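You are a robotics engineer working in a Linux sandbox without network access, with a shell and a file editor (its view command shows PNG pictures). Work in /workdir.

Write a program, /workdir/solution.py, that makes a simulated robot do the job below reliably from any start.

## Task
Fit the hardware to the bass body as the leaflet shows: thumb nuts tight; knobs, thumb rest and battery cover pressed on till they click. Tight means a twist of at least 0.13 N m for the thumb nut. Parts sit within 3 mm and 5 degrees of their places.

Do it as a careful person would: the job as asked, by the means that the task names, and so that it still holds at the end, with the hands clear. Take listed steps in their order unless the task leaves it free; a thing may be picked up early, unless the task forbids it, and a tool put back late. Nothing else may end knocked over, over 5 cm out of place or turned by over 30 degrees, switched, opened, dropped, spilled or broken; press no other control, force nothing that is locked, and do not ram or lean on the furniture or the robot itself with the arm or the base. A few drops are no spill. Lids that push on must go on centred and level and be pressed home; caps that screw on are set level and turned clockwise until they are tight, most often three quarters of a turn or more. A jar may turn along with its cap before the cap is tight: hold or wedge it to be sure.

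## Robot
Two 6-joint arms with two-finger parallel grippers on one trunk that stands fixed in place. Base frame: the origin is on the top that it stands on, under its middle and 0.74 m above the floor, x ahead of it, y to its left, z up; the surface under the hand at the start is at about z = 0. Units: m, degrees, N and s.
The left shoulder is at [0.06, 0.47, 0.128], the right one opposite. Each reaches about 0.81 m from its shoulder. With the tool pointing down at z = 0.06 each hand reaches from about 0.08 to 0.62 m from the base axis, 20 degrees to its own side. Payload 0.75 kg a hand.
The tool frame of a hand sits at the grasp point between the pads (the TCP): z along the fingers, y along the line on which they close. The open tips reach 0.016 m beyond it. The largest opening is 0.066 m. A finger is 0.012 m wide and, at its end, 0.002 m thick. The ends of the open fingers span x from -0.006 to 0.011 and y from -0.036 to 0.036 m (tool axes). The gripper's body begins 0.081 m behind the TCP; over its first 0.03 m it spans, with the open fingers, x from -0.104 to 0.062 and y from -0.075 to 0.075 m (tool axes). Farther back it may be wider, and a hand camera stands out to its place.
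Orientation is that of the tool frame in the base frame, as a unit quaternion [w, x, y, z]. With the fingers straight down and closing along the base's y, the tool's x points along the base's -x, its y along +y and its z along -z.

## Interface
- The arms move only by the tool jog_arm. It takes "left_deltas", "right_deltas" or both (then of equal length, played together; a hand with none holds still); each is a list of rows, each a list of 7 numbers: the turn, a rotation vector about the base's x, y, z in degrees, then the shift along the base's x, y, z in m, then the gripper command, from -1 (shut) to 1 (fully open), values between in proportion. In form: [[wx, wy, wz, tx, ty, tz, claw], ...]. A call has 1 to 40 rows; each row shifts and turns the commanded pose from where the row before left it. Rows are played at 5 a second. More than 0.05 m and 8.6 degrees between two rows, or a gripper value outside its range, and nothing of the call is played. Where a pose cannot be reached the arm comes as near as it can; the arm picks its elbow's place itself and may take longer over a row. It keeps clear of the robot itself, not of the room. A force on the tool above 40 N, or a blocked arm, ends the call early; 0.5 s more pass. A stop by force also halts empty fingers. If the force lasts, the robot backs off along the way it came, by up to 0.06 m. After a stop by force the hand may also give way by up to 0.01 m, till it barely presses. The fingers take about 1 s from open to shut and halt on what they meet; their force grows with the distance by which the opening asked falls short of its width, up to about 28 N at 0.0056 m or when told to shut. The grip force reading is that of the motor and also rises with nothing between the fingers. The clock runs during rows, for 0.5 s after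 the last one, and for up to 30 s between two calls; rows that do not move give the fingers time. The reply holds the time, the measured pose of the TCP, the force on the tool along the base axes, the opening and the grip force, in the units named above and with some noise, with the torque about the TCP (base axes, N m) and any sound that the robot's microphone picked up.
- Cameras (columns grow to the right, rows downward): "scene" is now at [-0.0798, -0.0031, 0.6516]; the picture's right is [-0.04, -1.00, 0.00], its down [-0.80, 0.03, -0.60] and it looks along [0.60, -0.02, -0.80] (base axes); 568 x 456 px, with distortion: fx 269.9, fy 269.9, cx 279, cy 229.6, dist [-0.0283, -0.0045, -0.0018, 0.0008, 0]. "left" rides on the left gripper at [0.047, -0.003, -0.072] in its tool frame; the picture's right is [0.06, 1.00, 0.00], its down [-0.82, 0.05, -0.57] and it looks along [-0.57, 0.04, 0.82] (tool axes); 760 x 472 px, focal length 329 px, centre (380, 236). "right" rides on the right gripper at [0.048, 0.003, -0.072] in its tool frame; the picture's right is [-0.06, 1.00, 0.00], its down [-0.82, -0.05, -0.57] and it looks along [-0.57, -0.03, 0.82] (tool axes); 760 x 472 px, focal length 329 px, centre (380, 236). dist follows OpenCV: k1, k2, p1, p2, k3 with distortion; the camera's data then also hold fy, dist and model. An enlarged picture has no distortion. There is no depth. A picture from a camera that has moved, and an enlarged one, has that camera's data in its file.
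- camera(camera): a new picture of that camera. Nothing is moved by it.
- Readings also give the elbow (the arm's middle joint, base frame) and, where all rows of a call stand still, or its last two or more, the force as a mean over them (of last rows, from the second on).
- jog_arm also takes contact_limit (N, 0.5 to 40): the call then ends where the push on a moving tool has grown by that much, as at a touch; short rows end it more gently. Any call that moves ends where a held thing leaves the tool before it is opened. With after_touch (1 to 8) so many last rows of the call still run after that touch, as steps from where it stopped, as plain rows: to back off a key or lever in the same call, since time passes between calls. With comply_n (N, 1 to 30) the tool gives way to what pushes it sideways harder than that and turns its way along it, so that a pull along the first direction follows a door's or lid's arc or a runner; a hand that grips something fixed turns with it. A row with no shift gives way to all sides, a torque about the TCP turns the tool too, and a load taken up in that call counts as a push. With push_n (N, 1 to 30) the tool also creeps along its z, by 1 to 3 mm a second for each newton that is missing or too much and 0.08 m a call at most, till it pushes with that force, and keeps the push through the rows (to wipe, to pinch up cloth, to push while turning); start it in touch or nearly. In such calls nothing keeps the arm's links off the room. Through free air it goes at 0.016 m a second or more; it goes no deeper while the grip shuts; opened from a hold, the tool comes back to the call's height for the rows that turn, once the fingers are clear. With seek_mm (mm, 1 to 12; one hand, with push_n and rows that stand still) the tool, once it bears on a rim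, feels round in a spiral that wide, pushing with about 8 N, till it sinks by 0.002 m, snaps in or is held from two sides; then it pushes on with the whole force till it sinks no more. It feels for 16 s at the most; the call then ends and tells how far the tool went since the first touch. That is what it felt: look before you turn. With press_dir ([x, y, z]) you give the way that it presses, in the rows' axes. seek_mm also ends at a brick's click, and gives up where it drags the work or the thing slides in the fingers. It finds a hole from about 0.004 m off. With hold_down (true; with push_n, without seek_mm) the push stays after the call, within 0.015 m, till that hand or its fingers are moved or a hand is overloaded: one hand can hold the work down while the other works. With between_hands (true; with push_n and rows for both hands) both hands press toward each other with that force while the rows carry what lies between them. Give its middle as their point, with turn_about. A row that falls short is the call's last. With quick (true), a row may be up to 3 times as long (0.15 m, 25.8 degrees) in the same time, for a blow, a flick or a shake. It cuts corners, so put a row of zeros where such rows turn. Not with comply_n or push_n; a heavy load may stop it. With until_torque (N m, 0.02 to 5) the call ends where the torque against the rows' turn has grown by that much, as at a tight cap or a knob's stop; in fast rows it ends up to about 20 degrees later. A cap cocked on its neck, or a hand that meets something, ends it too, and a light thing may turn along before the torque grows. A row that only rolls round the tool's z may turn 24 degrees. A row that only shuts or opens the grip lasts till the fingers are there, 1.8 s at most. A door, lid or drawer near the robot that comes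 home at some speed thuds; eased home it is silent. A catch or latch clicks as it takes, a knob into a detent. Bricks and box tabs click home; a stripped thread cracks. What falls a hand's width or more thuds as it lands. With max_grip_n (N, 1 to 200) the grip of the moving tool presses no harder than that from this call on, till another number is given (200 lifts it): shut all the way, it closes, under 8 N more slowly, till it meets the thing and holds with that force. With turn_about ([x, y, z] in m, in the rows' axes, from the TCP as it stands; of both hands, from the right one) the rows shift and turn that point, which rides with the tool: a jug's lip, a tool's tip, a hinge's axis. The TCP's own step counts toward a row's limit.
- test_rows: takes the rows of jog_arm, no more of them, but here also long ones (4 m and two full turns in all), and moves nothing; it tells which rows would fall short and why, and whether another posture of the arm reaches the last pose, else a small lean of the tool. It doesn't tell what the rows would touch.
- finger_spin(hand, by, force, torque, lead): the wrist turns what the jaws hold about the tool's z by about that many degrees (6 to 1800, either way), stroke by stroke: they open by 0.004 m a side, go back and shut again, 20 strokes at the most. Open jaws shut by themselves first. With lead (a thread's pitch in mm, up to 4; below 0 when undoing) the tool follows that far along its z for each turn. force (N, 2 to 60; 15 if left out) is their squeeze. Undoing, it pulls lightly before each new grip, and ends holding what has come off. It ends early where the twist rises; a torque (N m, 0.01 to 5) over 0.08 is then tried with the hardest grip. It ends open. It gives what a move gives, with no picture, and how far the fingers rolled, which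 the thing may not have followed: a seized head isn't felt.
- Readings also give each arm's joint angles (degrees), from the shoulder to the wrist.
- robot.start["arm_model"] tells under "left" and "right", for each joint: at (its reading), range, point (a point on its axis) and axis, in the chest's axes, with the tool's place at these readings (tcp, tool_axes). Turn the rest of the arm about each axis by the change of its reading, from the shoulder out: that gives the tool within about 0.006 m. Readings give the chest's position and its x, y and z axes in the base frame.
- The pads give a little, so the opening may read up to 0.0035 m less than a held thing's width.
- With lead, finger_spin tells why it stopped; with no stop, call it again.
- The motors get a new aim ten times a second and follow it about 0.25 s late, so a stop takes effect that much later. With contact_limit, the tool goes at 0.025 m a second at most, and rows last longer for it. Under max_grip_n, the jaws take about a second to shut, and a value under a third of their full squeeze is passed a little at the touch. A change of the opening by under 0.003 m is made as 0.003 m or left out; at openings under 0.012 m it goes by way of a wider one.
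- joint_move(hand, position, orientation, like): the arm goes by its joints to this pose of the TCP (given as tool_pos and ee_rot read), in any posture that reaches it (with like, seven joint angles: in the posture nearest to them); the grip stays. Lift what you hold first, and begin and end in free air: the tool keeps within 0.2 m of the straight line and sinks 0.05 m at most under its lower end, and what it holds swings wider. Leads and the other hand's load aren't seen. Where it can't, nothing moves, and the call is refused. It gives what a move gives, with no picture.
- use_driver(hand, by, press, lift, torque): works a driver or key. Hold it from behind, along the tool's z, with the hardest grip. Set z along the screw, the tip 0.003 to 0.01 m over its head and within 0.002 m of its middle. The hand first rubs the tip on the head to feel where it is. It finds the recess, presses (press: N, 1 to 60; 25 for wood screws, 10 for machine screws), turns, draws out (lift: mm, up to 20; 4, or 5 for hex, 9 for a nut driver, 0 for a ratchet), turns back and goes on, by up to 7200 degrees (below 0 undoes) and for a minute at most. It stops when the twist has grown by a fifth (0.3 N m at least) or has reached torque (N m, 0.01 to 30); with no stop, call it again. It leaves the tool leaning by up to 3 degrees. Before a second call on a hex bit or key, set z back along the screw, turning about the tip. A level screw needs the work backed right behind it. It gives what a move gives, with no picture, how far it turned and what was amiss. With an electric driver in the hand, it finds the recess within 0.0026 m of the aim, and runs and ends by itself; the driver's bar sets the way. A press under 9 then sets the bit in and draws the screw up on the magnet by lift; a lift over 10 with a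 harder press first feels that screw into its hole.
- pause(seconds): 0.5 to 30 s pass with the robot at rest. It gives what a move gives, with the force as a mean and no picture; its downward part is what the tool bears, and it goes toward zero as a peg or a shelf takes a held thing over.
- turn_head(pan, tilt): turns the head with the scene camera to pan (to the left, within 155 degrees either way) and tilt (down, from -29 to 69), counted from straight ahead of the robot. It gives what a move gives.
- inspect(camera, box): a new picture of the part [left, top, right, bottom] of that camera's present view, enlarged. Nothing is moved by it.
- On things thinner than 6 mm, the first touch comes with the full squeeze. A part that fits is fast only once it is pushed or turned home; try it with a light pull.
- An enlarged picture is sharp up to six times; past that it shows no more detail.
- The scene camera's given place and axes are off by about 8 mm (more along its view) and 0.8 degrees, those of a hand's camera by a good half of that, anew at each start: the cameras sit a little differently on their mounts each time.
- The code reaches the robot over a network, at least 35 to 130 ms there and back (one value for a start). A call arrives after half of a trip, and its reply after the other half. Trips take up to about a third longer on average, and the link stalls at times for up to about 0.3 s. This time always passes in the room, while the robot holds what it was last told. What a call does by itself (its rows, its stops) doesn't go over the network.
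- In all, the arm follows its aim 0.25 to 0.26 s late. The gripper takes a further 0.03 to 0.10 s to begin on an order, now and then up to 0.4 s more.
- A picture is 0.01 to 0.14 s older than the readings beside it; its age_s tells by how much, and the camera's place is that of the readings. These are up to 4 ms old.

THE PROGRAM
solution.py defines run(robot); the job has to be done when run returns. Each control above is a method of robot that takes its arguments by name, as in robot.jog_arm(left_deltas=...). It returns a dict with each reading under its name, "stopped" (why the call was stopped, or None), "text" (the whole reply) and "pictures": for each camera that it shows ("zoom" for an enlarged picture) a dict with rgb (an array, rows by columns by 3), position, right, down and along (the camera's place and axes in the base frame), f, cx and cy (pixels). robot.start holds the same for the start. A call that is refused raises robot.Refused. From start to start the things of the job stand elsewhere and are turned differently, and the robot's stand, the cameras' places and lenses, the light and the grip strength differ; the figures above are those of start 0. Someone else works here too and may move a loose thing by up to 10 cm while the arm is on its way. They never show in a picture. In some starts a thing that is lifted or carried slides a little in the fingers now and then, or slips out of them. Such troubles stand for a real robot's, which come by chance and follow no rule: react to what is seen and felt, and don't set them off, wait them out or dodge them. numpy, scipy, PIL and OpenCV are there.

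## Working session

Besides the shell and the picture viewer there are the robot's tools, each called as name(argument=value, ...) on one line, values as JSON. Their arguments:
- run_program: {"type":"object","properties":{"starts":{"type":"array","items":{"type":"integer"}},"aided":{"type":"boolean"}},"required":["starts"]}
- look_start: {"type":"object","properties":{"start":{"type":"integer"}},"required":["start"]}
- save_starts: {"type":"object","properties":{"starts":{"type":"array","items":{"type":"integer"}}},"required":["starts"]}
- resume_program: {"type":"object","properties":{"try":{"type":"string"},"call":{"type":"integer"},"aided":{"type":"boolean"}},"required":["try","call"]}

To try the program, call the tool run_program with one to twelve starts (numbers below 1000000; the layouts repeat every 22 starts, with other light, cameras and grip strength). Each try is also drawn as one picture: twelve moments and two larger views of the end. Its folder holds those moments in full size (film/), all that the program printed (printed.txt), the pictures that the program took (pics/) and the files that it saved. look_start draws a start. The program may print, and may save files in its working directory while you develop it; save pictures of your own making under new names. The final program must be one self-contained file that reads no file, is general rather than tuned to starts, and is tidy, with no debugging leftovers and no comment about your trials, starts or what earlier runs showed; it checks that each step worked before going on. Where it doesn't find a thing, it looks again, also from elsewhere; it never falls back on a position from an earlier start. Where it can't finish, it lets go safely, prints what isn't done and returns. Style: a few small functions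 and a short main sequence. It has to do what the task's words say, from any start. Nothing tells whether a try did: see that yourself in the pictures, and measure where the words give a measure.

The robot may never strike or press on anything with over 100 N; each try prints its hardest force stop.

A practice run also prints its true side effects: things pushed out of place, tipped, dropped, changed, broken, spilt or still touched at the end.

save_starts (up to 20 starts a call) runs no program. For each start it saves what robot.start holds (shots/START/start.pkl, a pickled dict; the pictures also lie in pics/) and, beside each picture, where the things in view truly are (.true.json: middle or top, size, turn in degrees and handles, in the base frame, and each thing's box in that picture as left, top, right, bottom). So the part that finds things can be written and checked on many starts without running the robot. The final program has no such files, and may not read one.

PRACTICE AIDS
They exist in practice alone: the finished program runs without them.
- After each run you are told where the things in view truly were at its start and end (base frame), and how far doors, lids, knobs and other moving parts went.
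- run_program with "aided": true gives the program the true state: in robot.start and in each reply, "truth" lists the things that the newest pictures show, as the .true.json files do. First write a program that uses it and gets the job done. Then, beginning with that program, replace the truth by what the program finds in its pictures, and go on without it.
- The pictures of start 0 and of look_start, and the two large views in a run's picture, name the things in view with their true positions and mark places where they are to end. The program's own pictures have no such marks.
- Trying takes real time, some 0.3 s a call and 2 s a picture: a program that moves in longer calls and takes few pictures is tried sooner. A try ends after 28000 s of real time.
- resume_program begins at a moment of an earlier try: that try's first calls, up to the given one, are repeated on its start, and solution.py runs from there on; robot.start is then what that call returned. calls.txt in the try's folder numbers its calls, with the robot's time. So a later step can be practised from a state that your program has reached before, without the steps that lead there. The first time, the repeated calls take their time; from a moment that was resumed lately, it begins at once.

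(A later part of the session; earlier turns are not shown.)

```bash
cd /workdir; cat src/g_arm.py src/i_bench.py
```

```text
# ---------------------------------------------------------------- the arms

UPPER_ARM, FOREARM, WRIST_TO_TCP, SHOULDER_HEIGHT = np.array([59.55, 0.0, 300.0]), 300.0, 200.0, 128.0
JOINT_LOW = np.array([-170, -100, 19, -120, 15, -170]) * DEG
JOINT_HIGH = np.array([170, 68.5, 170, 120, 122, 170]) * DEG
FULL_OPENING = 66.0
TIPS = np.array([3.2, 0.0, 15.5])
FINGERS_DOWN = np.diag([-1.0, 1.0, -1.0, 1.0])


def about(axis, angles):
    """Rotation matrices about the y axis (1) or the z axis (2), for any number of angles."""
    i, j = (2, 0) if axis == 1 else (0, 1)
    matrices = np.zeros(np.shape(angles) + (3, 3))
    matrices[..., axis, axis] = 1
    matrices[..., i, i] = matrices[..., j, j] = np.cos(angles)
    matrices[..., j, i], matrices[..., i, j] = np.sin(angles), -np.sin(angles)
    return matrices


def forward(shoulder, joints):
    """The tool's pose, and the places of the upper arm's bend, the elbow and the wrist."""
    q = np.moveaxis(joints, -1, 0)
    upper = about(2, q[0]) @ about(1, q[1])
    fore = upper @ about(1, q[2])
    hand = fore @ about(2, q[3]) @ about(1, q[4]) @ about(2, q[5])
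    elbow = shoulder + upper @ UPPER_ARM
    wrist = elbow + FOREARM * fore[..., 2]
    pose = np.zeros(hand.shape[:-2] + (4, 4))
    pose[..., :3, :3], pose[..., :3, 3], pose[..., 3, 3] = hand, wrist + WRIST_TO_TCP * hand[..., 2], 1
    return pose, (shoulder + UPPER_ARM[2] * upper[..., 2], elbow, wrist)


def solve_joints(shoulder, poses):
    """Elbow-up joint angles for tool poses; a pose that is too far gets a straight arm."""
    x, y, z = np.moveaxis(poses[..., :3, 3] - WRIST_TO_TCP * poses[..., :3, 2] - shoulder, -1, 0)
    upper, bend = norm(UPPER_ARM), np.arctan2(UPPER_ARM[0], UPPER_ARM[2])
    fold = np.arccos(np.clip((x * x + y * y + z * z - upper ** 2 - FOREARM ** 2) / (2 * upper * FOREARM), -1, 1))
    waist = np.arctan2(y, x)
    lift = np.arctan2(np.hypot(x, y), z) - np.arctan2(FOREARM * np.sin(fold), upper + FOREARM * np.cos(fold)) - bend
    hand = np.swapaxes(about(2, waist) @ about(1, lift + fold + bend), -1, -2) @ poses[..., :3, :3]
    return np.stack([waist, lift, fold + bend, np.arctan2(hand[..., 1, 2], hand[..., 0, 2]),
                     np.arccos(np.clip(hand[..., 2, 2], -1, 1)), np.arctan2(hand[..., 2, 1], -hand[..., 2, 0])], -1)


def picture_pose(picture):
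    axes = Rotation.from_matrix(np.array([picture["right"], picture["down"], picture["along"]]).T)
    return pose_of(axes.as_matrix(), 1000 * np.array(picture["position"]))


class Arm:
    """One arm. Its joints are soft, so it knows how they are read, how they sag and how they stick."""
    SAG = np.array([0, 0, 1.15, 0, -0.55, 0]) * DEG
    STICK = np.array([0.14, 0.72, 0.25, 0.15, 0.05, 0.13]) * DEG
    RUN_UP = np.array([1, 1.5, 3.5, -2.5, -3, 2]) * DEG

    def __init__(self, robot, hand):
        self.robot, self.hand = robot, hand
        self.signs = np.array([1, 1, 1, 1, 1, 1] if hand == "right" else [-1, 1, 1, -1, 1, -1])
        self.nominal_shoulder = np.r_[SHOULDERS[hand], SHOULDER_HEIGHT]
        self.shoulder, self.offsets = self.nominal_shoulder, np.zeros(6)
        self.take_reading(robot.start)
        self.mount = inverse(forward(self.shoulder, self.read)[0]) @ picture_pose(robot.start["pictures"][hand])
        self.eye = self.mount
        self.slack, self.claw = np.zeros(6), FULL_OPENING
        self.held, self.grip = None, None
        self.aimed, self.clicks = self.tool[:3, :3], 0
        self.mishaps = []  # tool poses at which a step has failed

    def take_reading(self, reply):
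        """Notes the joint angles, made more exact than they are rounded by the reading of the tool's pose."""
        self.reply, self.opening = reply, 1000 * reply[self.hand + "_grip_width"]
        rounded = np.delete(reply[self.hand + "_joint angles"], 2) * DEG * self.signs
        rotation = Rotation.from_quat(np.roll(reply[self.hand + "_ee_rot"], -1)).as_matrix()
        poses = forward(self.nominal_shoulder, rounded + np.vstack([np.zeros(6), 1e-4 * np.eye(6)]))[0]
        rates = np.array([gap(other, poses[0]) / 1e-4 / spread(0.07, 0.1) for other in poses[1:]])
        miss = gap(pose_of(rotation, 1000 * np.array(reply[self.hand + "_tool_pos"])), poses[0]) / spread(0.07, 0.1)
        self.read = rounded + np.linalg.solve(rates @ rates.T + np.eye(6) / (0.05 * DEG) ** 2, rates @ miss)

    @property
    def joints(self):
        return self.read + self.offsets

    @property
    def tool(self):
        return forward(self.shoulder, self.joints)[0]

    def solve(self, poses):
        return solve_joints(self.shoulder, poses)

    def room_to_move(self, joints):
        """The least angle that is left to a joint's limit, as commanded or in truth."""
        both = np.stack([joints, joints - self.offsets - self.SAG])
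        return np.minimum(both - JOINT_LOW, JOINT_HIGH - both).min((0, -1))

    def call(self, control, **arguments):
        try:
            self.take_reading(getattr(self.robot, control)(**arguments))
        except self.robot.Refused as refusal:
            raise Trouble(f"{control} was refused: {refusal}") from refusal
        self.clicks += any(sound in str(self.reply.get("heard")) for sound in ("snap", "click"))
        return self.reply

    def jump(self, pose):
        """Moves by the joints to a pose, as it is read."""
        orientation = np.roll(Rotation.from_matrix(pose[:3, :3]).as_quat(), 1)
        self.call("joint_move", hand=self.hand, position=(pose[:3, 3] / 1000).tolist(), orientation=orientation.tolist())
        self.aimed = pose[:3, :3]

    def play(self, steps, **options):
        """Plays steps of the commanded pose; returns whether the torque that was asked for has ended them."""
        rows = np.insert(np.array(steps) / spread(1, 1000), 6, 2 * self.claw / FULL_OPENING - 1, axis=1).tolist()
        for step in steps:
            self.aimed = turn(step[:3]) @ self.aimed
        for first in range(0, len(rows), 40):
            stopped = self.call("jog_arm", **{self.hand + "_deltas": rows[first:first + 40]}, **options)["stopped"]
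            if stopped and "torque grew" in stopped:
                return True
            if stopped:
                raise Trouble(stopped)
        return False

    def follow(self, path):
        """Moves through joint angles, one per row, allowing for the play in each joint."""
        aims, slack, last = [self.joints + self.slack * self.STICK], self.slack, self.joints
        for joints in path:
            slack = np.clip(slack + (joints - last) / self.STICK * 4, -1, 1)
            aims.append(joints + slack * self.STICK)
            last = joints
        poses = forward(self.nominal_shoulder, np.array(aims) - self.offsets - self.SAG)[0]
        self.slack, steps = slack, []
        for before, after in zip(poses, poses[1:]):
            step = gap(after, before)
            count = int(max(norm(step[:3]) / (8.4 * DEG), norm(step[3:]) / 48)) + 1
            steps += [step / count] * count
        self.play(steps + [np.zeros(6)])

    def glide(self, goal, pace=8):
        """Moves the tool along a straight line by about pace mm a row, easing in at the end."""
        start = self.tool
        step = gap(goal, start)
        shares = eased(max(norm(step[3:]) / pace, norm(step[:3]) / (4 * DEG)))
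        self.follow(self.solve(np.array([moved(start, share * step) for share in shares])))

    def settle(self, goal, within, tries=5):
        """Runs up to the goal from one side again and again till the tool stands over it within so many mm."""
        joints = self.solve(goal)
        run_up = self.RUN_UP * [1, 1, np.clip((joints[2] - JOINT_LOW[2]) / self.RUN_UP[2], 0.3, 1), 1, 1, 1]
        for attempt in range(tries):
            gain = 1 if attempt == 0 or norm(miss[3:5]) > 2 else 0.7 / np.sqrt(attempt)
            aim = self.joints + gain * (joints - self.joints)
            away = [self.joints + share * (aim - run_up - self.joints) for share in (0.5, 1, 1)]
            self.follow(away + [aim - (1 - share) * run_up for share in eased(3)])
            miss = gap(goal, self.tool)
            if norm(miss[3:5]) < within and abs(miss[5]) < 2.5 and norm(miss[:3]) < max(within, 0.6) * DEG:
                break
        note("  settle", attempt, miss)

    def relax(self):
        """Brings the command to the middle of the joints' play, so that the tool stays put when it is shaken."""
        aims = np.array([self.joints + self.slack * self.STICK, self.joints])
        before, after = forward(self.nominal_shoulder, aims - self.offsets - self.SAG)[0]
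        self.slack = np.zeros(6)
        self.play([gap(after, before)])

    def roll(self, angle, pace=23.5 * DEG, wait=0, **options):
        """Turns the last joint alone to an angle, after so many rows; returns whether a torque stopped it."""
        rows = int(abs(angle - self.read[5]) / pace) + 1
        axis = self.aimed[:, 2]
        stopped = self.play([np.zeros(6)] * wait + [np.r_[axis * (angle - self.read[5]) / rows, 0, 0, 0]] * rows, **options)
        if stopped:
            self.aimed = turn(axis * (self.read[5] - angle)) @ self.aimed
        return stopped

    def push(self, force, rows):
        self.play(np.zeros((rows, 6)), push_n=force, press_dir=[0, 0, -1])

    def set_opening(self, opening, **options):
        self.claw = min(opening, FULL_OPENING)
        self.play(np.zeros((1, 6)), **options)

    def look(self, around=None, zoom=1.0):
        """A view from the hand's camera with the fingers marked as hidden; enlarged around a point if asked."""
        if zoom == 1:
            picture = self.robot.camera(camera=self.hand)["pictures"][self.hand]
        else:
            plain = View(self.robot.start["pictures"][self.hand], self.tool @ self.eye)
            picture = enlarge(self.robot, self.hand, plain.project(around), plain.rgb.shape, zoom)
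        return self.view(picture)

    def view(self, picture):
        view = View(picture, self.tool @ self.eye)
        view.hide(fingers(self.opening) + knuckles(self.opening), self.tool, 0.4)
        return view


def eased(rows):
    """Shares of a way, one per row, that start gently and end slowly."""
    time = np.linspace(0, 1, int(1.5 * rows) + 3)[1:]
    return 1 - (1 - time) ** 2 * (1 + 2 * time)


def enlarge(robot, camera, pixel, shape, zoom):
    size = np.array(shape[1::-1])
    half = size / zoom / 2
    middle = np.clip(pixel, half, size - half)
    box = [int(edge) for edge in np.r_[middle - half, middle + half]]
    return robot.inspect(camera=camera, box=box)["pictures"]["zoom"]


# ---------------------------------------------------------------- the bench

TIME_ALLOWED = 4000  # seconds
HEAD_AIMS = [(0, 58), (3, 55), (-3, 61)]  # pan and tilt in degrees
WHOLE_TABLE = (20, 80, 548, 355)  # in the scene camera's picture
SEARCH_ORDER = ["pickup", "control plate", "bridge plate", "preamp", "battery", "battery cover", "thumb rest", "knob",
                "thumb nut", "saddle"]


class Bench:
    """What is known of the table: the room, the body and every part."""

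    def __init__(self, robot):
        self.robot = robot
        self.arms = [Arm(robot, hand) for hand in SHOULDERS]
        self.parts, self.working, self.last_seen, self.body_in_doubt = [], None, None, False
        self.deadline = robot.start["time"] + TIME_ALLOWED
        self.table = self.leaflet = self.body = self.grain = self.scene_pose = self.bare = None

    def relief(self, without=None):
        return Relief(self.table, self.leaflet, self.body, [part for part in self.parts if part is not without])

    def travel(self, arm, goal):
        """Moves a hand and its load through free air, as near to the goal as is safe; the other hand parks first."""
        if arm.reply["time"] > self.deadline:
            raise OutOfTime("the job takes too long")
        if self.working not in (None, arm):
            self.park()
        self.working = arm
        relief, load = self.relief(arm.held), finger_points(arm.claw if arm.held is None else arm.opening)
        if arm.held is not None:
            load = np.vstack([load, carry(arm.grip, bulk_points(arm.held.kind))])
        goal = within_reach(arm, raised(goal, np.clip(8 - relief.above(carry(goal, load)), 0, 25)))
        path = plan_route(relief, arm, goal, load)
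        if path is None:
            arm.mishaps.append(goal)
            raise Trouble("no clear way for the arm")
        arm.follow(path)

    def park(self):
        if self.working is not None:
            self.travel(self.working, parking_pose(self.working))
        self.working = None

    def scene(self, box, zoom):
        """The scene camera's view of a box of its picture, joined from enlarged tiles."""
        shape = self.robot.start["pictures"]["scene"]["rgb"].shape
        size = np.array(shape[1::-1]) / zoom
        counts = np.maximum(np.ceil((np.subtract(box[2:], box[:2]) - 0.1 * size) / (0.9 * size)), 1).astype(int)
        middles = [(box[i] + box[i + 2]) / 2 + (np.arange(counts[i]) - (counts[i] - 1) / 2) * 0.9 * size[i]
                   for i in (0, 1)]
        tiles = [enlarge(self.robot, "scene", (x, y), shape, zoom) for y in middles[1] for x in middles[0]]
        return join_tiles(tiles, picture_pose(tiles[0]) if self.scene_pose is None else self.scene_pose)

    def scene_of(self, points, zoom):
        plain = View(self.robot.start["pictures"]["scene"], self.scene_pose)
        pixels = plain.project(points)
        return self.scene(np.r_[pixels.min(0), pixels.max(0)], zoom)

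    def hide_surroundings(self, view):
        """Leaves only the table, and what lies on it, unhidden."""
        right, left, far = self.table
        view.hidden |= ~silhouette(view, loop(far + 20, left - right - 16, 0, 0, far / 2 - 18, (left + right) / 2))
        view.hide([LEAFLET], self.leaflet, 3)
        view.hide(ROBOT_FEET, np.eye(4), 5)

    def hide_fixtures(self, view):
        """Leaves only the table and the loose parts unhidden."""
        self.hide_surroundings(view)
        walls = [np.array([(*corner, z) for corner in side for z in (0, -BODY_TOP)])
                 for side in zip(BODY_RIM, np.roll(BODY_RIM, 1, 0))]
        view.hide(walls, self.body, 3)
        top = view.project(carry(self.body, np.insert(BODY_RIM, 2, 0, axis=1)))
        cv2.fillPoly(view.hidden, [top.astype(np.int32)], 1)

    def move_body(self, pose):
        """Notes the body's new pose; what lies on it has gone along."""
        body = upright(*pose[:2, 3], BODY_TOP, yaw_of(pose))
        for part in self.parts:
            if part.place is not None:
                part.pose = body @ part.place
        self.body = body

    def hide_parts(self, view, body, but=None):
        """Marks the known parts as hidden; with but, only those that may stand in front of that one."""
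        poses = {part: part.pose if part.place is None else body @ part.place for part in self.parts}
        poses.update({arm.held: arm.tool @ arm.grip for arm in self.arms if arm.held})
        tops = {part: carry(pose, part.kind.points)[:, 2].max() for part, pose in poses.items()}
        for part, pose in poses.items():
            if part is not but and tops[part] > tops.get(but, 0) - 2:
                view.hide(part.kind.shape.solids, pose, 1.5)

    def sight_body(self, arm):
        """The body's pose as this arm has it just here, or None if too little of it is seen; and the picture."""
        for second_look in (False, True):
            view, body = arm.look(), self.body
            self.hide_parts(view, body)
            view.hide(STUDS, body, 2)
            if second_look:
                body = self.grain.search(view, body)
                view = arm.view(view.picture)
                self.hide_parts(view, body)
                view.hide(STUDS, body, 2)
            assumed = view.pose
            patches = self.grain.place_camera(view, body, spread((0.25, 0.25, 1.5), 3))
            body = assumed @ inverse(view.pose) @ body
            note("  body", patches, gap(body, self.body))
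            if patches >= 15 and (second_look or abs(body[2, 3] - BODY_TOP) < 4):
                self.move_body(body)
                return body, view.picture
            arm.call("pause", seconds=0.5)
        snap("nobody", view, [(BODY, self.body)])
        return None, view.picture

    def locate_body(self, arm):
        body, picture = self.sight_body(arm)
        if body is None:
            self.body_in_doubt = True
            raise Trouble("the body is not where it was")
        return body, picture

    def lose(self, part, point):
        self.parts.remove(part)
        self.last_seen = point


def parking_pose(arm):
    return upright(300, arm.shoulder[1], 280) @ FINGERS_DOWN


def survey(bench):
    """Finds the body, the leaflet and the table's edges; returns the view of the whole table."""
    for arm in bench.arms:
        arm.jump(parking_pose(arm))
    for pan, tilt in HEAD_AIMS:
        bench.robot.turn_head(pan=pan, tilt=tilt)
        bench.scene_pose = None
        view = bench.scene(WHOLE_TABLE, 3)
        bench.scene_pose, bench.body = levelled(view.pose, find_body(view).pose)
        close = bench.scene_of(carry(bench.body, np.insert(BODY_RIM * 0.9, 2, 0, axis=1)), 5)
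        body = refine(close, BODY, bench.body, spread(1, 10), 1.5)
        if body.support > 0.6:
            break
    else:
        raise Trouble("the body was not found")
    bench.grain = Grain(close, body.pose)
    bench.scene_pose, bench.body = levelled(close.pose, body.pose)
    view.pose = bench.scene_pose
    bench.leaflet = find_leaflet(view).pose
    view.hide([LEAFLET], bench.leaflet, 3)
    bench.table = find_table(view)
    return view


def list_parts(bench, view):
    """Lists the parts that the scene camera's view shows on the table."""
    view.pose = bench.scene_pose
    bench.hide_fixtures(view)
    maps = colour_maps(view)
    for kind in sorted(KINDS, key=lambda kind: SEARCH_ORDER.index(kind.name)):
        for _, pose in find_kind(view, kind, len(kind.places), maps):
            bench.parts.append(Part(kind, upright(*pose[:2, 3], 0, yaw_of(pose))))
            taken = silhouette(view, carry(pose, kind.points), 2)
            view.hidden[taken] = 1
            for colour in maps.values():
                colour[taken] = 0
            note("found", kind.name, _, pose[:2, 3])
    view.hidden[:] = 0
    for part in bench.parts:
        view.hide([part.kind.points], part.pose, 7)
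    bench.bare = filled(view.smooth, view.hidden)


# ---------------------------------------------------------------- calibration

def fit_fingers(arm, view):
    """Where the finger wedges are seen, in the tool frame that the camera's given place implies."""
    view.pose, shape = arm.mount, Shape(fingers(arm.opening))
    view.hidden[:] = 1
    view.hidden[:400, 120:-120] = 0
    starts = [pose for z in range(-15, 16, 3) for pose in search(view, shape, [upright(z=z)], 13, 1, 2)]
    return max((refine(view, shape, np.eye(4), spread(0.45, 5), 1.5, start=pose) for pose in starts),
               key=lambda fit: fit.strength)


def viewpoints(bench, arm, count):
    """Tool poses in varied postures from which the hand's camera looks at the body from well above it."""
    bearing = np.arctan2(*(bench.body[:2, 3] - arm.shoulder[:2])[::-1])
    tools = []
    for x, y, roll, out, side, distance in product((-20, 50, 120), (-50, 0, 50), (-75, -35, 0, 35, 75), (-12, 0, 22),
                                                   (-18, 0, 18), (200, 250)):
        tool = (upright(yaw=bearing) @ twist(np.r_[side * DEG, -out * DEG, 0, 0, 0, 0]) @ upright(yaw=roll * DEG)
                @ FINGERS_DOWN)
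        tool[:3, 3] = carry(bench.body, (x, y, 0)) - carry(tool @ arm.eye, (0, -0.2 * distance, distance))
        tools.append(tool)
    tools = np.array(tools)
    joints = arm.solve(tools)
    usable = ((arm.room_to_move(joints) > 6 * DEG) & ((tools @ arm.eye)[:, 2, 2] < -0.62) & (tools[:, 2, 3] > 125)
              & (bench.relief().clearance(arm, joints, finger_points(FULL_OPENING)) > 50))
    tools, joints = tools[usable], joints[usable] * [2, 1.5, 1.5, 1, 1, 0.7]
    chosen = [np.linalg.norm(joints - joints.mean(0), axis=1).argmin()]
    while len(chosen) < count:
        chosen.append(np.linalg.norm(joints[:, None] - joints[chosen], axis=2).min(1).argmax())
    return tools[chosen[:1] + sorted(chosen[1:], key=lambda index: joints[index, 5])]


def adjust(bench, sightings, body, eyes):
    """Fits each arm's joint offsets, shoulder and camera, and the body's place, to the sightings of the body."""
    doubts = np.r_[np.full(6, 2.5 * DEG), 0.7, 0.7, 2, spread(0.4, (0.4, 0.4, 0.8))]

    def misses(values):
        bench.body = moved(body, np.r_[0, 0, values[:3] * [1 * DEG, 12, 12], 0])
        for arm, own in zip(bench.arms, values[3:].reshape(2, -1) * doubts):
            arm.offsets, arm.shoulder = own[:6], arm.nominal_shoulder + own[6:9]
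            arm.eye = twist(own[9:]) @ eyes.get(arm, arm.mount)
        return np.concatenate([values] + [
            gap(bench.body @ camera, forward(arm.shoulder, read + arm.offsets)[0] @ arm.eye) / spread(0.12, 0.6)
            for arm, read, camera in sightings])

    misses(optimize.least_squares(misses, np.zeros(3 + 2 * len(doubts)), loss="soft_l1", f_scale=2).x)


def calibrate(bench):
    """Learns where each hand and its camera truly are for given readings."""
    body, sightings, eyes = bench.body, [], {}
    for arm in bench.arms:
        best = Fit(np.eye(4))
        for tool in viewpoints(bench, arm, 8):
            with suppress(Trouble):
                bench.travel(arm, tool)
            view = arm.look()
            if best.support < 0.85:
                seen = fit_fingers(arm, View(view.picture, arm.mount))
                best = max(best, seen, key=lambda fit: fit.strength)
                eyes[arm] = arm.eye = inverse(best.pose) @ arm.mount
                view = arm.view(view.picture)
            view.hide(STUDS, bench.body, 5)
            patches = bench.grain.place_camera(view, bench.body, spread(5, 25), True)
            if patches >= 30:
                sightings.append((arm, arm.read, inverse(bench.body) @ view.pose))
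                adjust(bench, sightings, body, eyes)
            note("cal", arm.hand, patches, best.support)
        if sum(sighting[0] is arm for sighting in sightings) < 4:
            raise Trouble(f"the {arm.hand} hand's camera did not see the body")
    bench.park()
    shift = bench.body @ inverse(body)
    bench.scene_pose, bench.leaflet = shift @ bench.scene_pose, shift @ bench.leaflet
```

```bash
cd /workdir; cat src/h_plan.py
```

```text
# ---------------------------------------------------------------- planning

def lattice(*ranges, pitch):
    """Points that fill a box, its faces included."""
    return np.array(list(product(*[np.linspace(low, high, int(np.ceil((high - low) / pitch)) + 1)
                                   for low, high in ranges])))


RAIL_POINTS = lattice((-30, 30), (-76, 76), (-125, -80), pitch=30)
HAND_POINTS = np.vstack([RAIL_POINTS,
                         lattice((-104, -45), (-23, 23), (-150, -80), pitch=30),
                         lattice((38, 62), (-12, 12), (-90, -60), pitch=30),
                         lattice((-30, 30), (-30, 30), (-230, -150), pitch=60)])
OPEN_MIDDLE = np.array([330, 0])  # where the arms have the most room
EASY_REACH = (220, -380), (380, 380)
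SEEN_POINTS = lattice((-4, 44), (-120, 120), (35, 35), pitch=12)
LINK_POINTS = (np.array([(1, 0, 0), (-1, 0, 0), (0, 1, 0), (0, -1, 0), (0, 0, -1)])
               * np.array([60, 50, 35, 35, 35])[:, None, None])


def finger_points(opening):
    return np.vstack([wedge[:4] + share * (wedge[[6, 4, 7, 5]] - wedge[:4])
                      for wedge in fingers(opening) for share in (0, 0.1, 0.2, 0.35, 0.6)] + knuckles(opening))


def bulk_points(kind):
    return lattice(*zip(kind.low, kind.high), pitch=8)


def link_points(arm, joints):
    bend, elbow, wrist = forward(arm.shoulder, joints)[1]
    links = np.stack([bend, elbow, wrist, (2 * elbow + wrist) / 3, (elbow + 2 * wrist) / 3], -2)
    return (links[..., None, :] + LINK_POINTS).reshape(links.shape[:-2] + (25, 3))


class Relief:
    """All that the arms must keep clear of: a map of heights, and the tall things that stand around it."""
    CORNER, CELL, SHAPE = np.array([-400.0, -900.0]), 1.5, (1200, 900)

    def __init__(self, table, leaflet, body, parts):
        self.table, self.leaflet, self.height = table, leaflet, np.zeros(self.SHAPE, np.float32)
        self.lay(loop(2000, 400, 0, 0, 0, table[1] + 195), 2)
        rim = carry(body, np.insert(BODY_RIM, 2, -1, axis=1))
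        for side in zip(rim, np.roll(rim, 1, 0)):
            self.add(np.array(side), 3)
        self.lay(rim, BODY_TOP)
        for mouth, depth in POCKETS + [NECK_POCKET, (BODY_SLOPE, 1)]:
            self.lay(carry(body, mouth), BODY_TOP - depth, lower=True)
        for stud in STUDS:
            self.add(carry(body, stud), 1)
        for solid in ROBOT_FEET:
            self.add(solid, 5)
        for part in parts:
            for solid in part.kind.shape.solids:
                self.add(carry(part.pose, solid), 3 if part.place is None else 0.3)

    def lay(self, points, height, lower=False):
        mask = np.zeros(self.SHAPE, np.uint8)
        paint(mask, points, self.CORNER, self.CELL, 1)
        self.height[(mask > 0) & ((self.height > height) | (not lower))] = height

    def add(self, solid, margin):
        plan = solid[:, None, :2] + margin * circle(2, 0)[:, :2]
        hull = cv2.convexHull(plan.reshape(-1, 2).astype(np.float32))[:, 0]
        low = np.clip(np.floor((hull.min(0) - self.CORNER) / self.CELL).astype(int), 0, None)
        high = np.ceil((hull.max(0) - self.CORNER) / self.CELL).astype(int) + 1
        window = self.height[low[1]:high[1], low[0]:high[0]]
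        mask = np.zeros(window.shape, np.uint8)
        if mask.size:
            paint(mask, hull, self.CORNER + low * self.CELL, self.CELL, 1)
            np.maximum(window, mask * np.float32(solid[:, 2].max()), out=window)

    def under(self, points):
        cells = np.rint((points[..., :2] - self.CORNER) / self.CELL).astype(int)
        return self.height[np.clip(cells[..., 1], 0, self.SHAPE[0] - 1), np.clip(cells[..., 0], 0, self.SHAPE[1] - 1)]

    def above(self, points):
        """The least height of some points over the map."""
        return (points[..., 2] - self.under(points)).min(-1)

    def room(self, points):
        """How near some points may still come to the robot's mast, the walls and the leaflet."""
        x, y, z = np.moveaxis(points, -1, 0)
        back, side, _ = np.moveaxis(carry(inverse(self.leaflet), points), -1, 0)
        mast = np.hypot(np.maximum(x - 20, 0), np.maximum(np.abs(y) - 20, 0)) - 27
        leaflet = np.maximum.reduce([z / 2 - 0.87 * back, np.abs(side) - 212, z - 262]) - 10
        return np.minimum.reduce([mast, leaflet, y - self.table[0] - 15, self.table[2] - x - 15]).min(-1)

    def clear_by(self, points):
        """The lesser of height and room; room has a margin in it already, so it counts double."""
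        return np.minimum(self.above(points), 2 * self.room(points))

    def clearance(self, arm, joints, load):
        """How clear of everything the arm's links, its hand, and the points of a load are."""
        tool = forward(arm.shoulder, joints)[0]
        hand = carry(tool, HAND_POINTS)
        rail = hand[..., :len(RAIL_POINTS), :]
        off_shoulder = (np.linalg.norm(rail[..., :2] - arm.shoulder[:2], axis=-1)
                        - np.interp(rail[..., 2], (130, 230, 270), (111, 80, 0)))
        points = np.concatenate([hand - 6 * UP, link_points(arm, joints), carry(tool, load)], -2)
        return np.minimum(off_shoulder.min(-1), self.clear_by(points))

    def cramp(self, arm, tools):
        """A cost for tool poses that leave the arm little room to come and go."""
        links = self.room(link_points(arm, arm.solve(backed_off(tools, 45))))
        room = np.minimum(links + 15, self.room(carry(tools, HAND_POINTS)))
        return np.where(links > 2, np.maximum(40 - room, 0) / 30, np.inf)

    def lack_of_grain(self, tools):
        """A cost for tool poses from which the hand's camera sees little of the body's bare top."""
        patches = carry(tools, SEEN_POINTS)[..., None, :] + lattice((-9, 9), (-9, 9), (0, 0), pitch=18)
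        return 15 * np.maximum(0.1 - (self.under(patches) == BODY_TOP).all(-1).mean(-1), 0)


@dataclass(eq=False)
class Grasp:
    tool: np.ndarray  # in the part's frame
    width: float
    opening: float  # of the fingers on their way to the part and from it
    cost: float = 0.0


@dataclass
class Leg:
    """One carrying of a part by one arm, either to its place or to a spot from which it is taken again."""
    cost: float
    arm: Arm
    grasp: Grasp
    start: np.ndarray
    goal: np.ndarray
    purpose: str  # "fit", "relay", "turn" or "fetch"


def tool_at(tips, yaw, lean, centre=TIPS):
    """The pose of a tool that points down, leans about its closing axis and has its tips at a point."""
    return upright(*tips, yaw) @ twist(np.r_[0, lean, 0, 0, 0, 0]) @ FINGERS_DOWN @ pose_of(None, -centre)


def grasps_across(kind, yaw, width, tips, spare, most=40):
    """Grasps from above that close along one line and lean in various ways."""
    centre = TIPS * [kind.fixing != "screw", 1, 1]
    return [Grasp(tool_at((0, 0, tips), yaw + flip, lean * DEG, centre), width, min(width + spare, FULL_OPENING))
            for flip in ((0, np.pi) if kind.ways == 1 else (0,))
            for lean in (0, 4, -4, 8, -8, 16, -16, 24, -24, 32, -32, 40, -40) if abs(lean) <= most]


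def fitting_grasps(kind, spare):
    """Grasps from above, with which the part can be fitted."""
    sides = [(0, kind.size[1]), (np.pi / 2, kind.size[0])][:2 if kind.ways else 1]
    return sum((grasps_across(kind, yaw, width, kind.tips, spare) for yaw, width in sides if width < WIDEST_GRASP), [])


def carrying_grasps(kind, spare):
    """Grasps from above; a long part may also be taken nearer to an end, or lengthwise by its handle."""
    grasps, length = fitting_grasps(kind, spare), kind.size * (kind.size > WIDEST_GRASP)
    grasps += [replace(grasp, tool=pose_of(None, share * length) @ grasp.tool, cost=norm(share * length) / 30)
               for grasp in grasps for share in (0.18, -0.18, 0.36, -0.36) if length.any()]
    if kind.handle:
        grasps += [replace(grasp, cost=2.5) for grasp in grasps_across(kind, *kind.handle, min(spare, 10), most=24)]
    return grasps


def turning_grasps(kind, spare):
    """Grasps on the part's middle from all around."""
    frames = [turn([0, 0, np.pi / 2]), np.eye(3), turn([np.pi / 2, 0, 0])]
    return [Grasp(pose_of(frame, kind.middle) @ tool_at((0, 0, 0), flip, lean) @ upright(z=2), width,
                  min(width + spare, FULL_OPENING))
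            for frame, width in zip(frames, kind.size) if width < WIDEST_GRASP
            for flip in (0, np.pi) for lean in np.arange(0, 360, 11.25) * DEG]


def skewed(grasp, angle, deeper):
    """The grasp with the hand leaning toward one finger."""
    pivot = pose_of(None, TIPS)
    tool = grasp.tool @ pivot @ twist(np.r_[angle, 0, 0, 0, 0, deeper]) @ inverse(pivot)
    return replace(grasp, tool=tool, cost=grasp.cost + abs(angle) / (5 * DEG) - deeper / 3)


def tipping(kind, grasp, rest):
    """A small turn about the closing axis that spares the hand a steep lean; let go, the part falls back to rest."""
    up, pivot = rest[2, :3], pose_of(grasp.tool[:3, :3], kind.middle)
    toppling = np.arctan2(np.abs(np.cross(up, grasp.tool[:3, 1])) @ kind.size, np.abs(up) @ kind.size)
    tips = np.array([pivot @ twist(np.r_[0, angle, 0, 0, 0, 0]) @ inverse(pivot)
                     for angle in np.array([0, 1, -1, 2, -2]) * 11.25 * DEG if abs(angle) <= 0.57 * toppling])
    return tips[np.maximum(lean_of(rest @ tips @ grasp.tool), 35 * DEG).argmin()]


def backed_off(tool, distance):
    return tool @ upright(z=-distance)


def lean_of(tools):
    return np.pi - tilt_of(tools)


def strain(arm, tools, rise):
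    """How awkward it is to work at these tool poses and so many mm above them; infinite if out of reach."""
    joints = arm.solve(np.stack([tools, upright(z=rise) @ tools]))
    cost = np.maximum(42 - joints[1, ..., 2] / DEG, 0) / 15 + np.maximum(np.abs(joints[0, ..., 5]) / DEG - 90, 0) / 150
    for mishap in arm.mishaps:
        alike = np.sum(tools[..., :3, :3] * mishap[:3, :3], (-1, -2)) > 1 + 2 * np.cos(25 * DEG)
        cost += 1.5 * (alike & (np.linalg.norm(tools[..., :3, 3] - mishap[:3, 3], axis=-1) < 60))
    return np.where((arm.room_to_move(joints).min(0) > 0) & (lean_of(tools) < 62 * DEG), cost, np.inf), joints[0]


def rate_grasps(relief, arm, kind, poses, grasps, fitting=False):
    """The cost of each grasp on a part that stands at each pose, and the symmetric pose that gives it."""
    poses = np.array(poses)[:, None] @ kind.turns
    costs = np.full((len(poses), len(grasps), len(kind.turns)), np.inf)
    for index, grasp in enumerate(grasps):
        tools = poses @ grasp.tool
        cost, joints = strain(arm, tools, kind.travel + 5 if fitting else 12)
        load = np.vstack([finger_points(grasp.width + 6 if fitting else grasp.opening), finger_points(grasp.width + 2)])
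        possible = np.isfinite(cost)
        possible[possible] = relief.clearance(arm, joints[possible], load) > 0.7 - kind.sink * fitting
        cost += lean_of(tools) / DEG / (25 if not fitting else 2 if kind.fixing == "screw" else 7)
        cost += max(grasp.width - 42, 0) / 8 + grasp.cost + (relief.lack_of_grain(tools) if fitting else 0)
        costs[:, index][possible] = cost[possible] + relief.cramp(arm, tools[possible])
    return costs.min(2), poses[np.arange(len(poses))[:, None], costs.argmin(2)]


def free_spots(relief, kind, rest, centre, pitch):
    """Poses around a point in which the part can rest free on the table or on the body, and what each costs."""
    grid = lattice(*[(middle - 190, middle + 190) for middle in centre[:2]], pitch=pitch)
    ways = kind.ways if abs(rest[2, 2]) > 0.5 else 1
    yaws = np.arange(0, 360 / ways, pitch) * DEG if ways else [0]
    spots = np.array([upright(x, y, 0, yaw) for yaw in yaws for x, y in grid])
    spots[:, 2, 3] = relief.under(spots[:, :3, 3])
    spots = spots[np.isin(spots[:, 2, 3], (0, BODY_TOP))]
    half = np.abs(rest[:2, :3]) @ kind.size / 2 + (8 if pitch < 20 else 20)
    around = carry(spots, lattice(*zip(-half, half), (0, 0), pitch=5))
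    borne = (relief.under(around) == spots[:, 2, 3, None]).mean(1)
    spots = spots[(relief.clear_by(around) >= 0) & (borne >= (1 if kind.size.max() < WIDEST_GRASP else 0.7))]
    return spots @ rest, np.linalg.norm(spots[:, :2, 3] - centre[:2], axis=1) / 1000 + spots[:, 2, 3] / 100


def cheapest(costs, count):
    return [index for index in np.argsort(costs)[:count] if np.isfinite(costs[index])]


class Planner:
    """Chooses the arm and the grasp for one part's next move."""
    RELAY_COST = 1.5

    def __init__(self, relief, arms, part):
        self.relief, self.arms, self.part, self.kind = relief, arms, part, part.kind

    def rate(self, arm, poses, grasps, fitting=False):
        return rate_grasps(self.relief, arm, self.kind, poses, grasps, fitting)

    def rate_taking(self, arm, grasps):
        """Costs and poses for taking the part where it lies."""
        return [rated[0] for rated in self.rate(arm, [self.part.pose], grasps)]

    def laying(self, arm, grasps, spots, spot_costs, purpose):
        """The best leg that takes the part with one of the grasps and sets it on one of the spots."""
        costs, starts = self.rate_taking(arm, grasps)
        spots, spot_costs = spots[np.isfinite(spot_costs)], spot_costs[np.isfinite(spot_costs)]
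        if not len(spots):
            return []
        leans = lean_of(spots[0] @ np.array([grasp.tool for grasp in grasps]))
        legs = []
        for index in cheapest(np.where(leans < 85 * DEG, costs + leans ** 2, np.inf), 8):
            grasp = grasps[index]
            tip = tipping(self.kind, grasp, spots[0]) if purpose == "turn" else np.eye(4)
            laying, goals = self.rate(arm, spots, [replace(grasp, tool=tip @ grasp.tool)])
            laying = laying[:, 0] + costs[index] + spot_costs
            goal = goals[laying.argmin(), 0]
            lift = carry(goal, self.kind.points)[:, 2].min() - carry(goal @ tip, self.kind.points)[:, 2].min()
            legs.append(Leg(laying.min(), arm, grasp, starts[index], raised(goal @ tip, lift), purpose))
        return legs

    def toward(self, seat, spare):
        """Legs that bring an upright part to its seat, or to a spot from which it gets there better."""
        grasps, legs = fitting_grasps(self.kind, spare), []
        taking = {arm: self.rate_taking(arm, grasps) for arm in self.arms}
        fitting = {arm: [rated[0] for rated in self.rate(arm, [seat], grasps, True)] for arm in self.arms}
        for arm in self.arms:
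            legs += [Leg(*entry, "fit") for entry in zip(taking[arm][0] + fitting[arm][0], [arm] * len(grasps), grasps,
                                                         taking[arm][1], fitting[arm][1])]
        least = sum(min(costs.min() for costs, _ in rated.values()) for rated in (taking, fitting))
        if min(leg.cost for leg in legs) >= least + self.RELAY_COST:
            spots, spot_costs = free_spots(self.relief, self.kind, np.eye(4), (300, 0), 15)
            onward = np.full(len(spots), np.inf)
            for arm in self.arms:
                for index in cheapest(fitting[arm][0], 5):
                    onward = np.minimum(onward, self.rate(arm, spots, [grasps[index]])[0][:, 0] + fitting[arm][0][index])
            for arm in self.arms:
                legs += self.laying(arm, carrying_grasps(self.kind, spare), spots,
                                    spot_costs + onward + self.RELAY_COST, "relay")
        return legs

    def turning(self, rest, onto, spare):
        """Legs that set a fallen part down in a resting pose, where it can be turned onto the next one."""
        grasps = turning_grasps(self.kind, spare)
        spots, costs = free_spots(self.relief, self.kind, rest, np.clip(self.part.pose[:2, 3], *EASY_REACH), 30)
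        onward = [grasp for grasp in grasps
                  if lean_of(rest @ grasp.tool) < 36 * DEG and lean_of(onto @ grasp.tool) < 58 * DEG]
        onward = sorted(onward, key=lambda grasp: lean_of(rest @ grasp.tool))[:8]
        costs += np.min([self.rate(arm, spots, onward)[0].min(1, initial=np.inf) for arm in self.arms], 0)
        return sum((self.laying(arm, grasps, spots, costs, "turn") for arm in self.arms), [])

    def fetching(self, rest, spare):
        """Legs that bring a part which the pads cannot meet squarely out into the open, as it lies."""
        square = (carrying_grasps if tilt_of(self.part.pose) < 10 * DEG else turning_grasps)(self.kind, spare)
        grasps = [skewed(grasp, angle * DEG, deeper) for grasp in square if lean_of(rest @ grasp.tool) < 60 * DEG
                  for angle in (0, 8, -8, 16, -16, 24, -24) for deeper in (1 + grasp.width * abs(angle) / 180, -2.5)]
        spots, costs = free_spots(self.relief, self.kind, rest, np.clip(self.part.pose[:2, 3], *EASY_REACH), 30)
        return sum((self.laying(arm, grasps, spots, costs, "fetch") for arm in self.arms), [])

    def choices(self, seat):
        """Lists of legs, from the most direct kind to the most roundabout."""
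        standing, on_side, spares = self.kind.rests[0], self.kind.on_side, (14, 7)
        as_it_lies = self.kind.resting(squared(self.kind, self.part.pose)[:3, :3])
        if tilt_of(self.part.pose) < 10 * DEG:
            yield from (self.toward(seat, spare) for spare in spares)
            yield from (self.fetching(standing, spare) for spare in spares)
        for rest, onto in ((standing, standing), (on_side, standing), (as_it_lies, on_side)):
            yield from (self.turning(rest, onto, spare) for spare in spares)
        yield from (self.fetching(as_it_lies, spare) for spare in spares)

    def next_leg(self, seat):
        """The best leg, or None if no hand can take the part."""
        for legs in self.choices(seat):
            leg = min(legs, key=lambda leg: leg.cost, default=None)
            if leg and np.isfinite(leg.cost):
                return leg
        return None


def overhead(arm, tool, rise, pull):
    """Joint angles for a pose above the given one, drawn toward an easy reach by pull mm or as far as needed."""
    inward = np.r_[arm.shoulder[:2] - tool[:2, 3], 0]
    pulls = np.arange(np.clip(norm(inward) - 300, -pull, pull), 300, 10)
    joints = arm.solve(np.array([moved(tool, np.r_[0, 0, 0, rise * UP + way * inward / norm(inward)]) for way in pulls]))
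    return joints[np.argmax(joints[:, 2] > 28 * DEG)]


def within_reach(arm, tool):
    return forward(arm.shoulder, overhead(arm, tool, 0, 0))[0]


def joint_path(arm, stations):
    """Joint angles, one per row, that lead through the stations."""
    path = []
    for before, after in zip(stations, stations[1:]):
        way = norm(gap(forward(arm.shoulder, after)[0], forward(arm.shoulder, before)[0])[3:])
        rows = int(max(way / 28, np.abs(after - before).max() / (7 * DEG))) + 1
        path += [before + share * (after - before) for share in np.linspace(0, 1, rows + 1)[1:]]


def stations(arm, tool, load):
    """Joint angles through which to leave a tool pose or to come to it, and what each costs."""
    low, inward = carry(tool, load)[:, 2].min(), np.r_[OPEN_MIDDLE - tool[:2, 3], 0]
    found = [(0, arm.solve(tool))]
    for height, (pull, shift) in product((45, 62, 88, 130, 200), ((0, 0), (50, 0), (0, 50), (130, 0), (0, 130))):
        aside = moved(tool, np.r_[0, 0, 0, inward * min(shift / (norm(inward) + 1), 1)])
        if height > low or (height == 45 and pull + shift):
            rise = max(height - low, 0)
            found.append((rise + 0.4 * (pull + shift), overhead(arm, aside, rise, pull)))
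    return found


def plan_route(relief, arm, goal, load):
    """The lowest path to a tool pose on which arm and load keep well clear of everything, or None."""
    first, last, ends = arm.joints, arm.solve(goal), np.array([arm.tool[:3, 3], goal[:3, 3]])
    at_ends = np.minimum([relief.clearance(arm, first, load), 0], -3)

    def shortfall(start, end):
        knots = np.vstack([start, joint_path(arm, [start, end])])
        dense = np.vstack([knots[:-1] + share * np.diff(knots, axis=0) for share in (0.25, 0.5, 0.75, 1)])
        from_ends = np.linalg.norm(forward(arm.shoulder, dense)[0][:, None, :3, 3] - ends, axis=2)
        wanted = np.minimum((at_ends + from_ends * np.where(at_ends < -8, 0.9, 0.5)).min(1), 16)
        return max((wanted - relief.clearance(arm, dense, load)).max(), 0)

    leaving = [(shortfall(first, joints), cost, joints) for cost, joints in stations(arm, arm.tool, load)]
    coming = [(shortfall(joints, last), cost, joints) for cost, joints in stations(arm, goal, load)]
    routes = sorted(((10 * max(one[0], other[0]) + (one[1] + other[1]) / 10, one, other)
                     for one, other in product(leaving, coming)), key=lambda route: route[0])
    best, least = None, np.inf
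    for cost, one, other in routes:
        if cost >= least:
            break
        short = max(one[0], other[0], shortfall(one[2], other[2]))
        if short < 12 and 10 * short + (one[1] + other[1]) / 10 < least:
            best, least = [first, one[2], other[2], last], 10 * short + (one[1] + other[1]) / 10
    return best and joint_path(arm, best)
```

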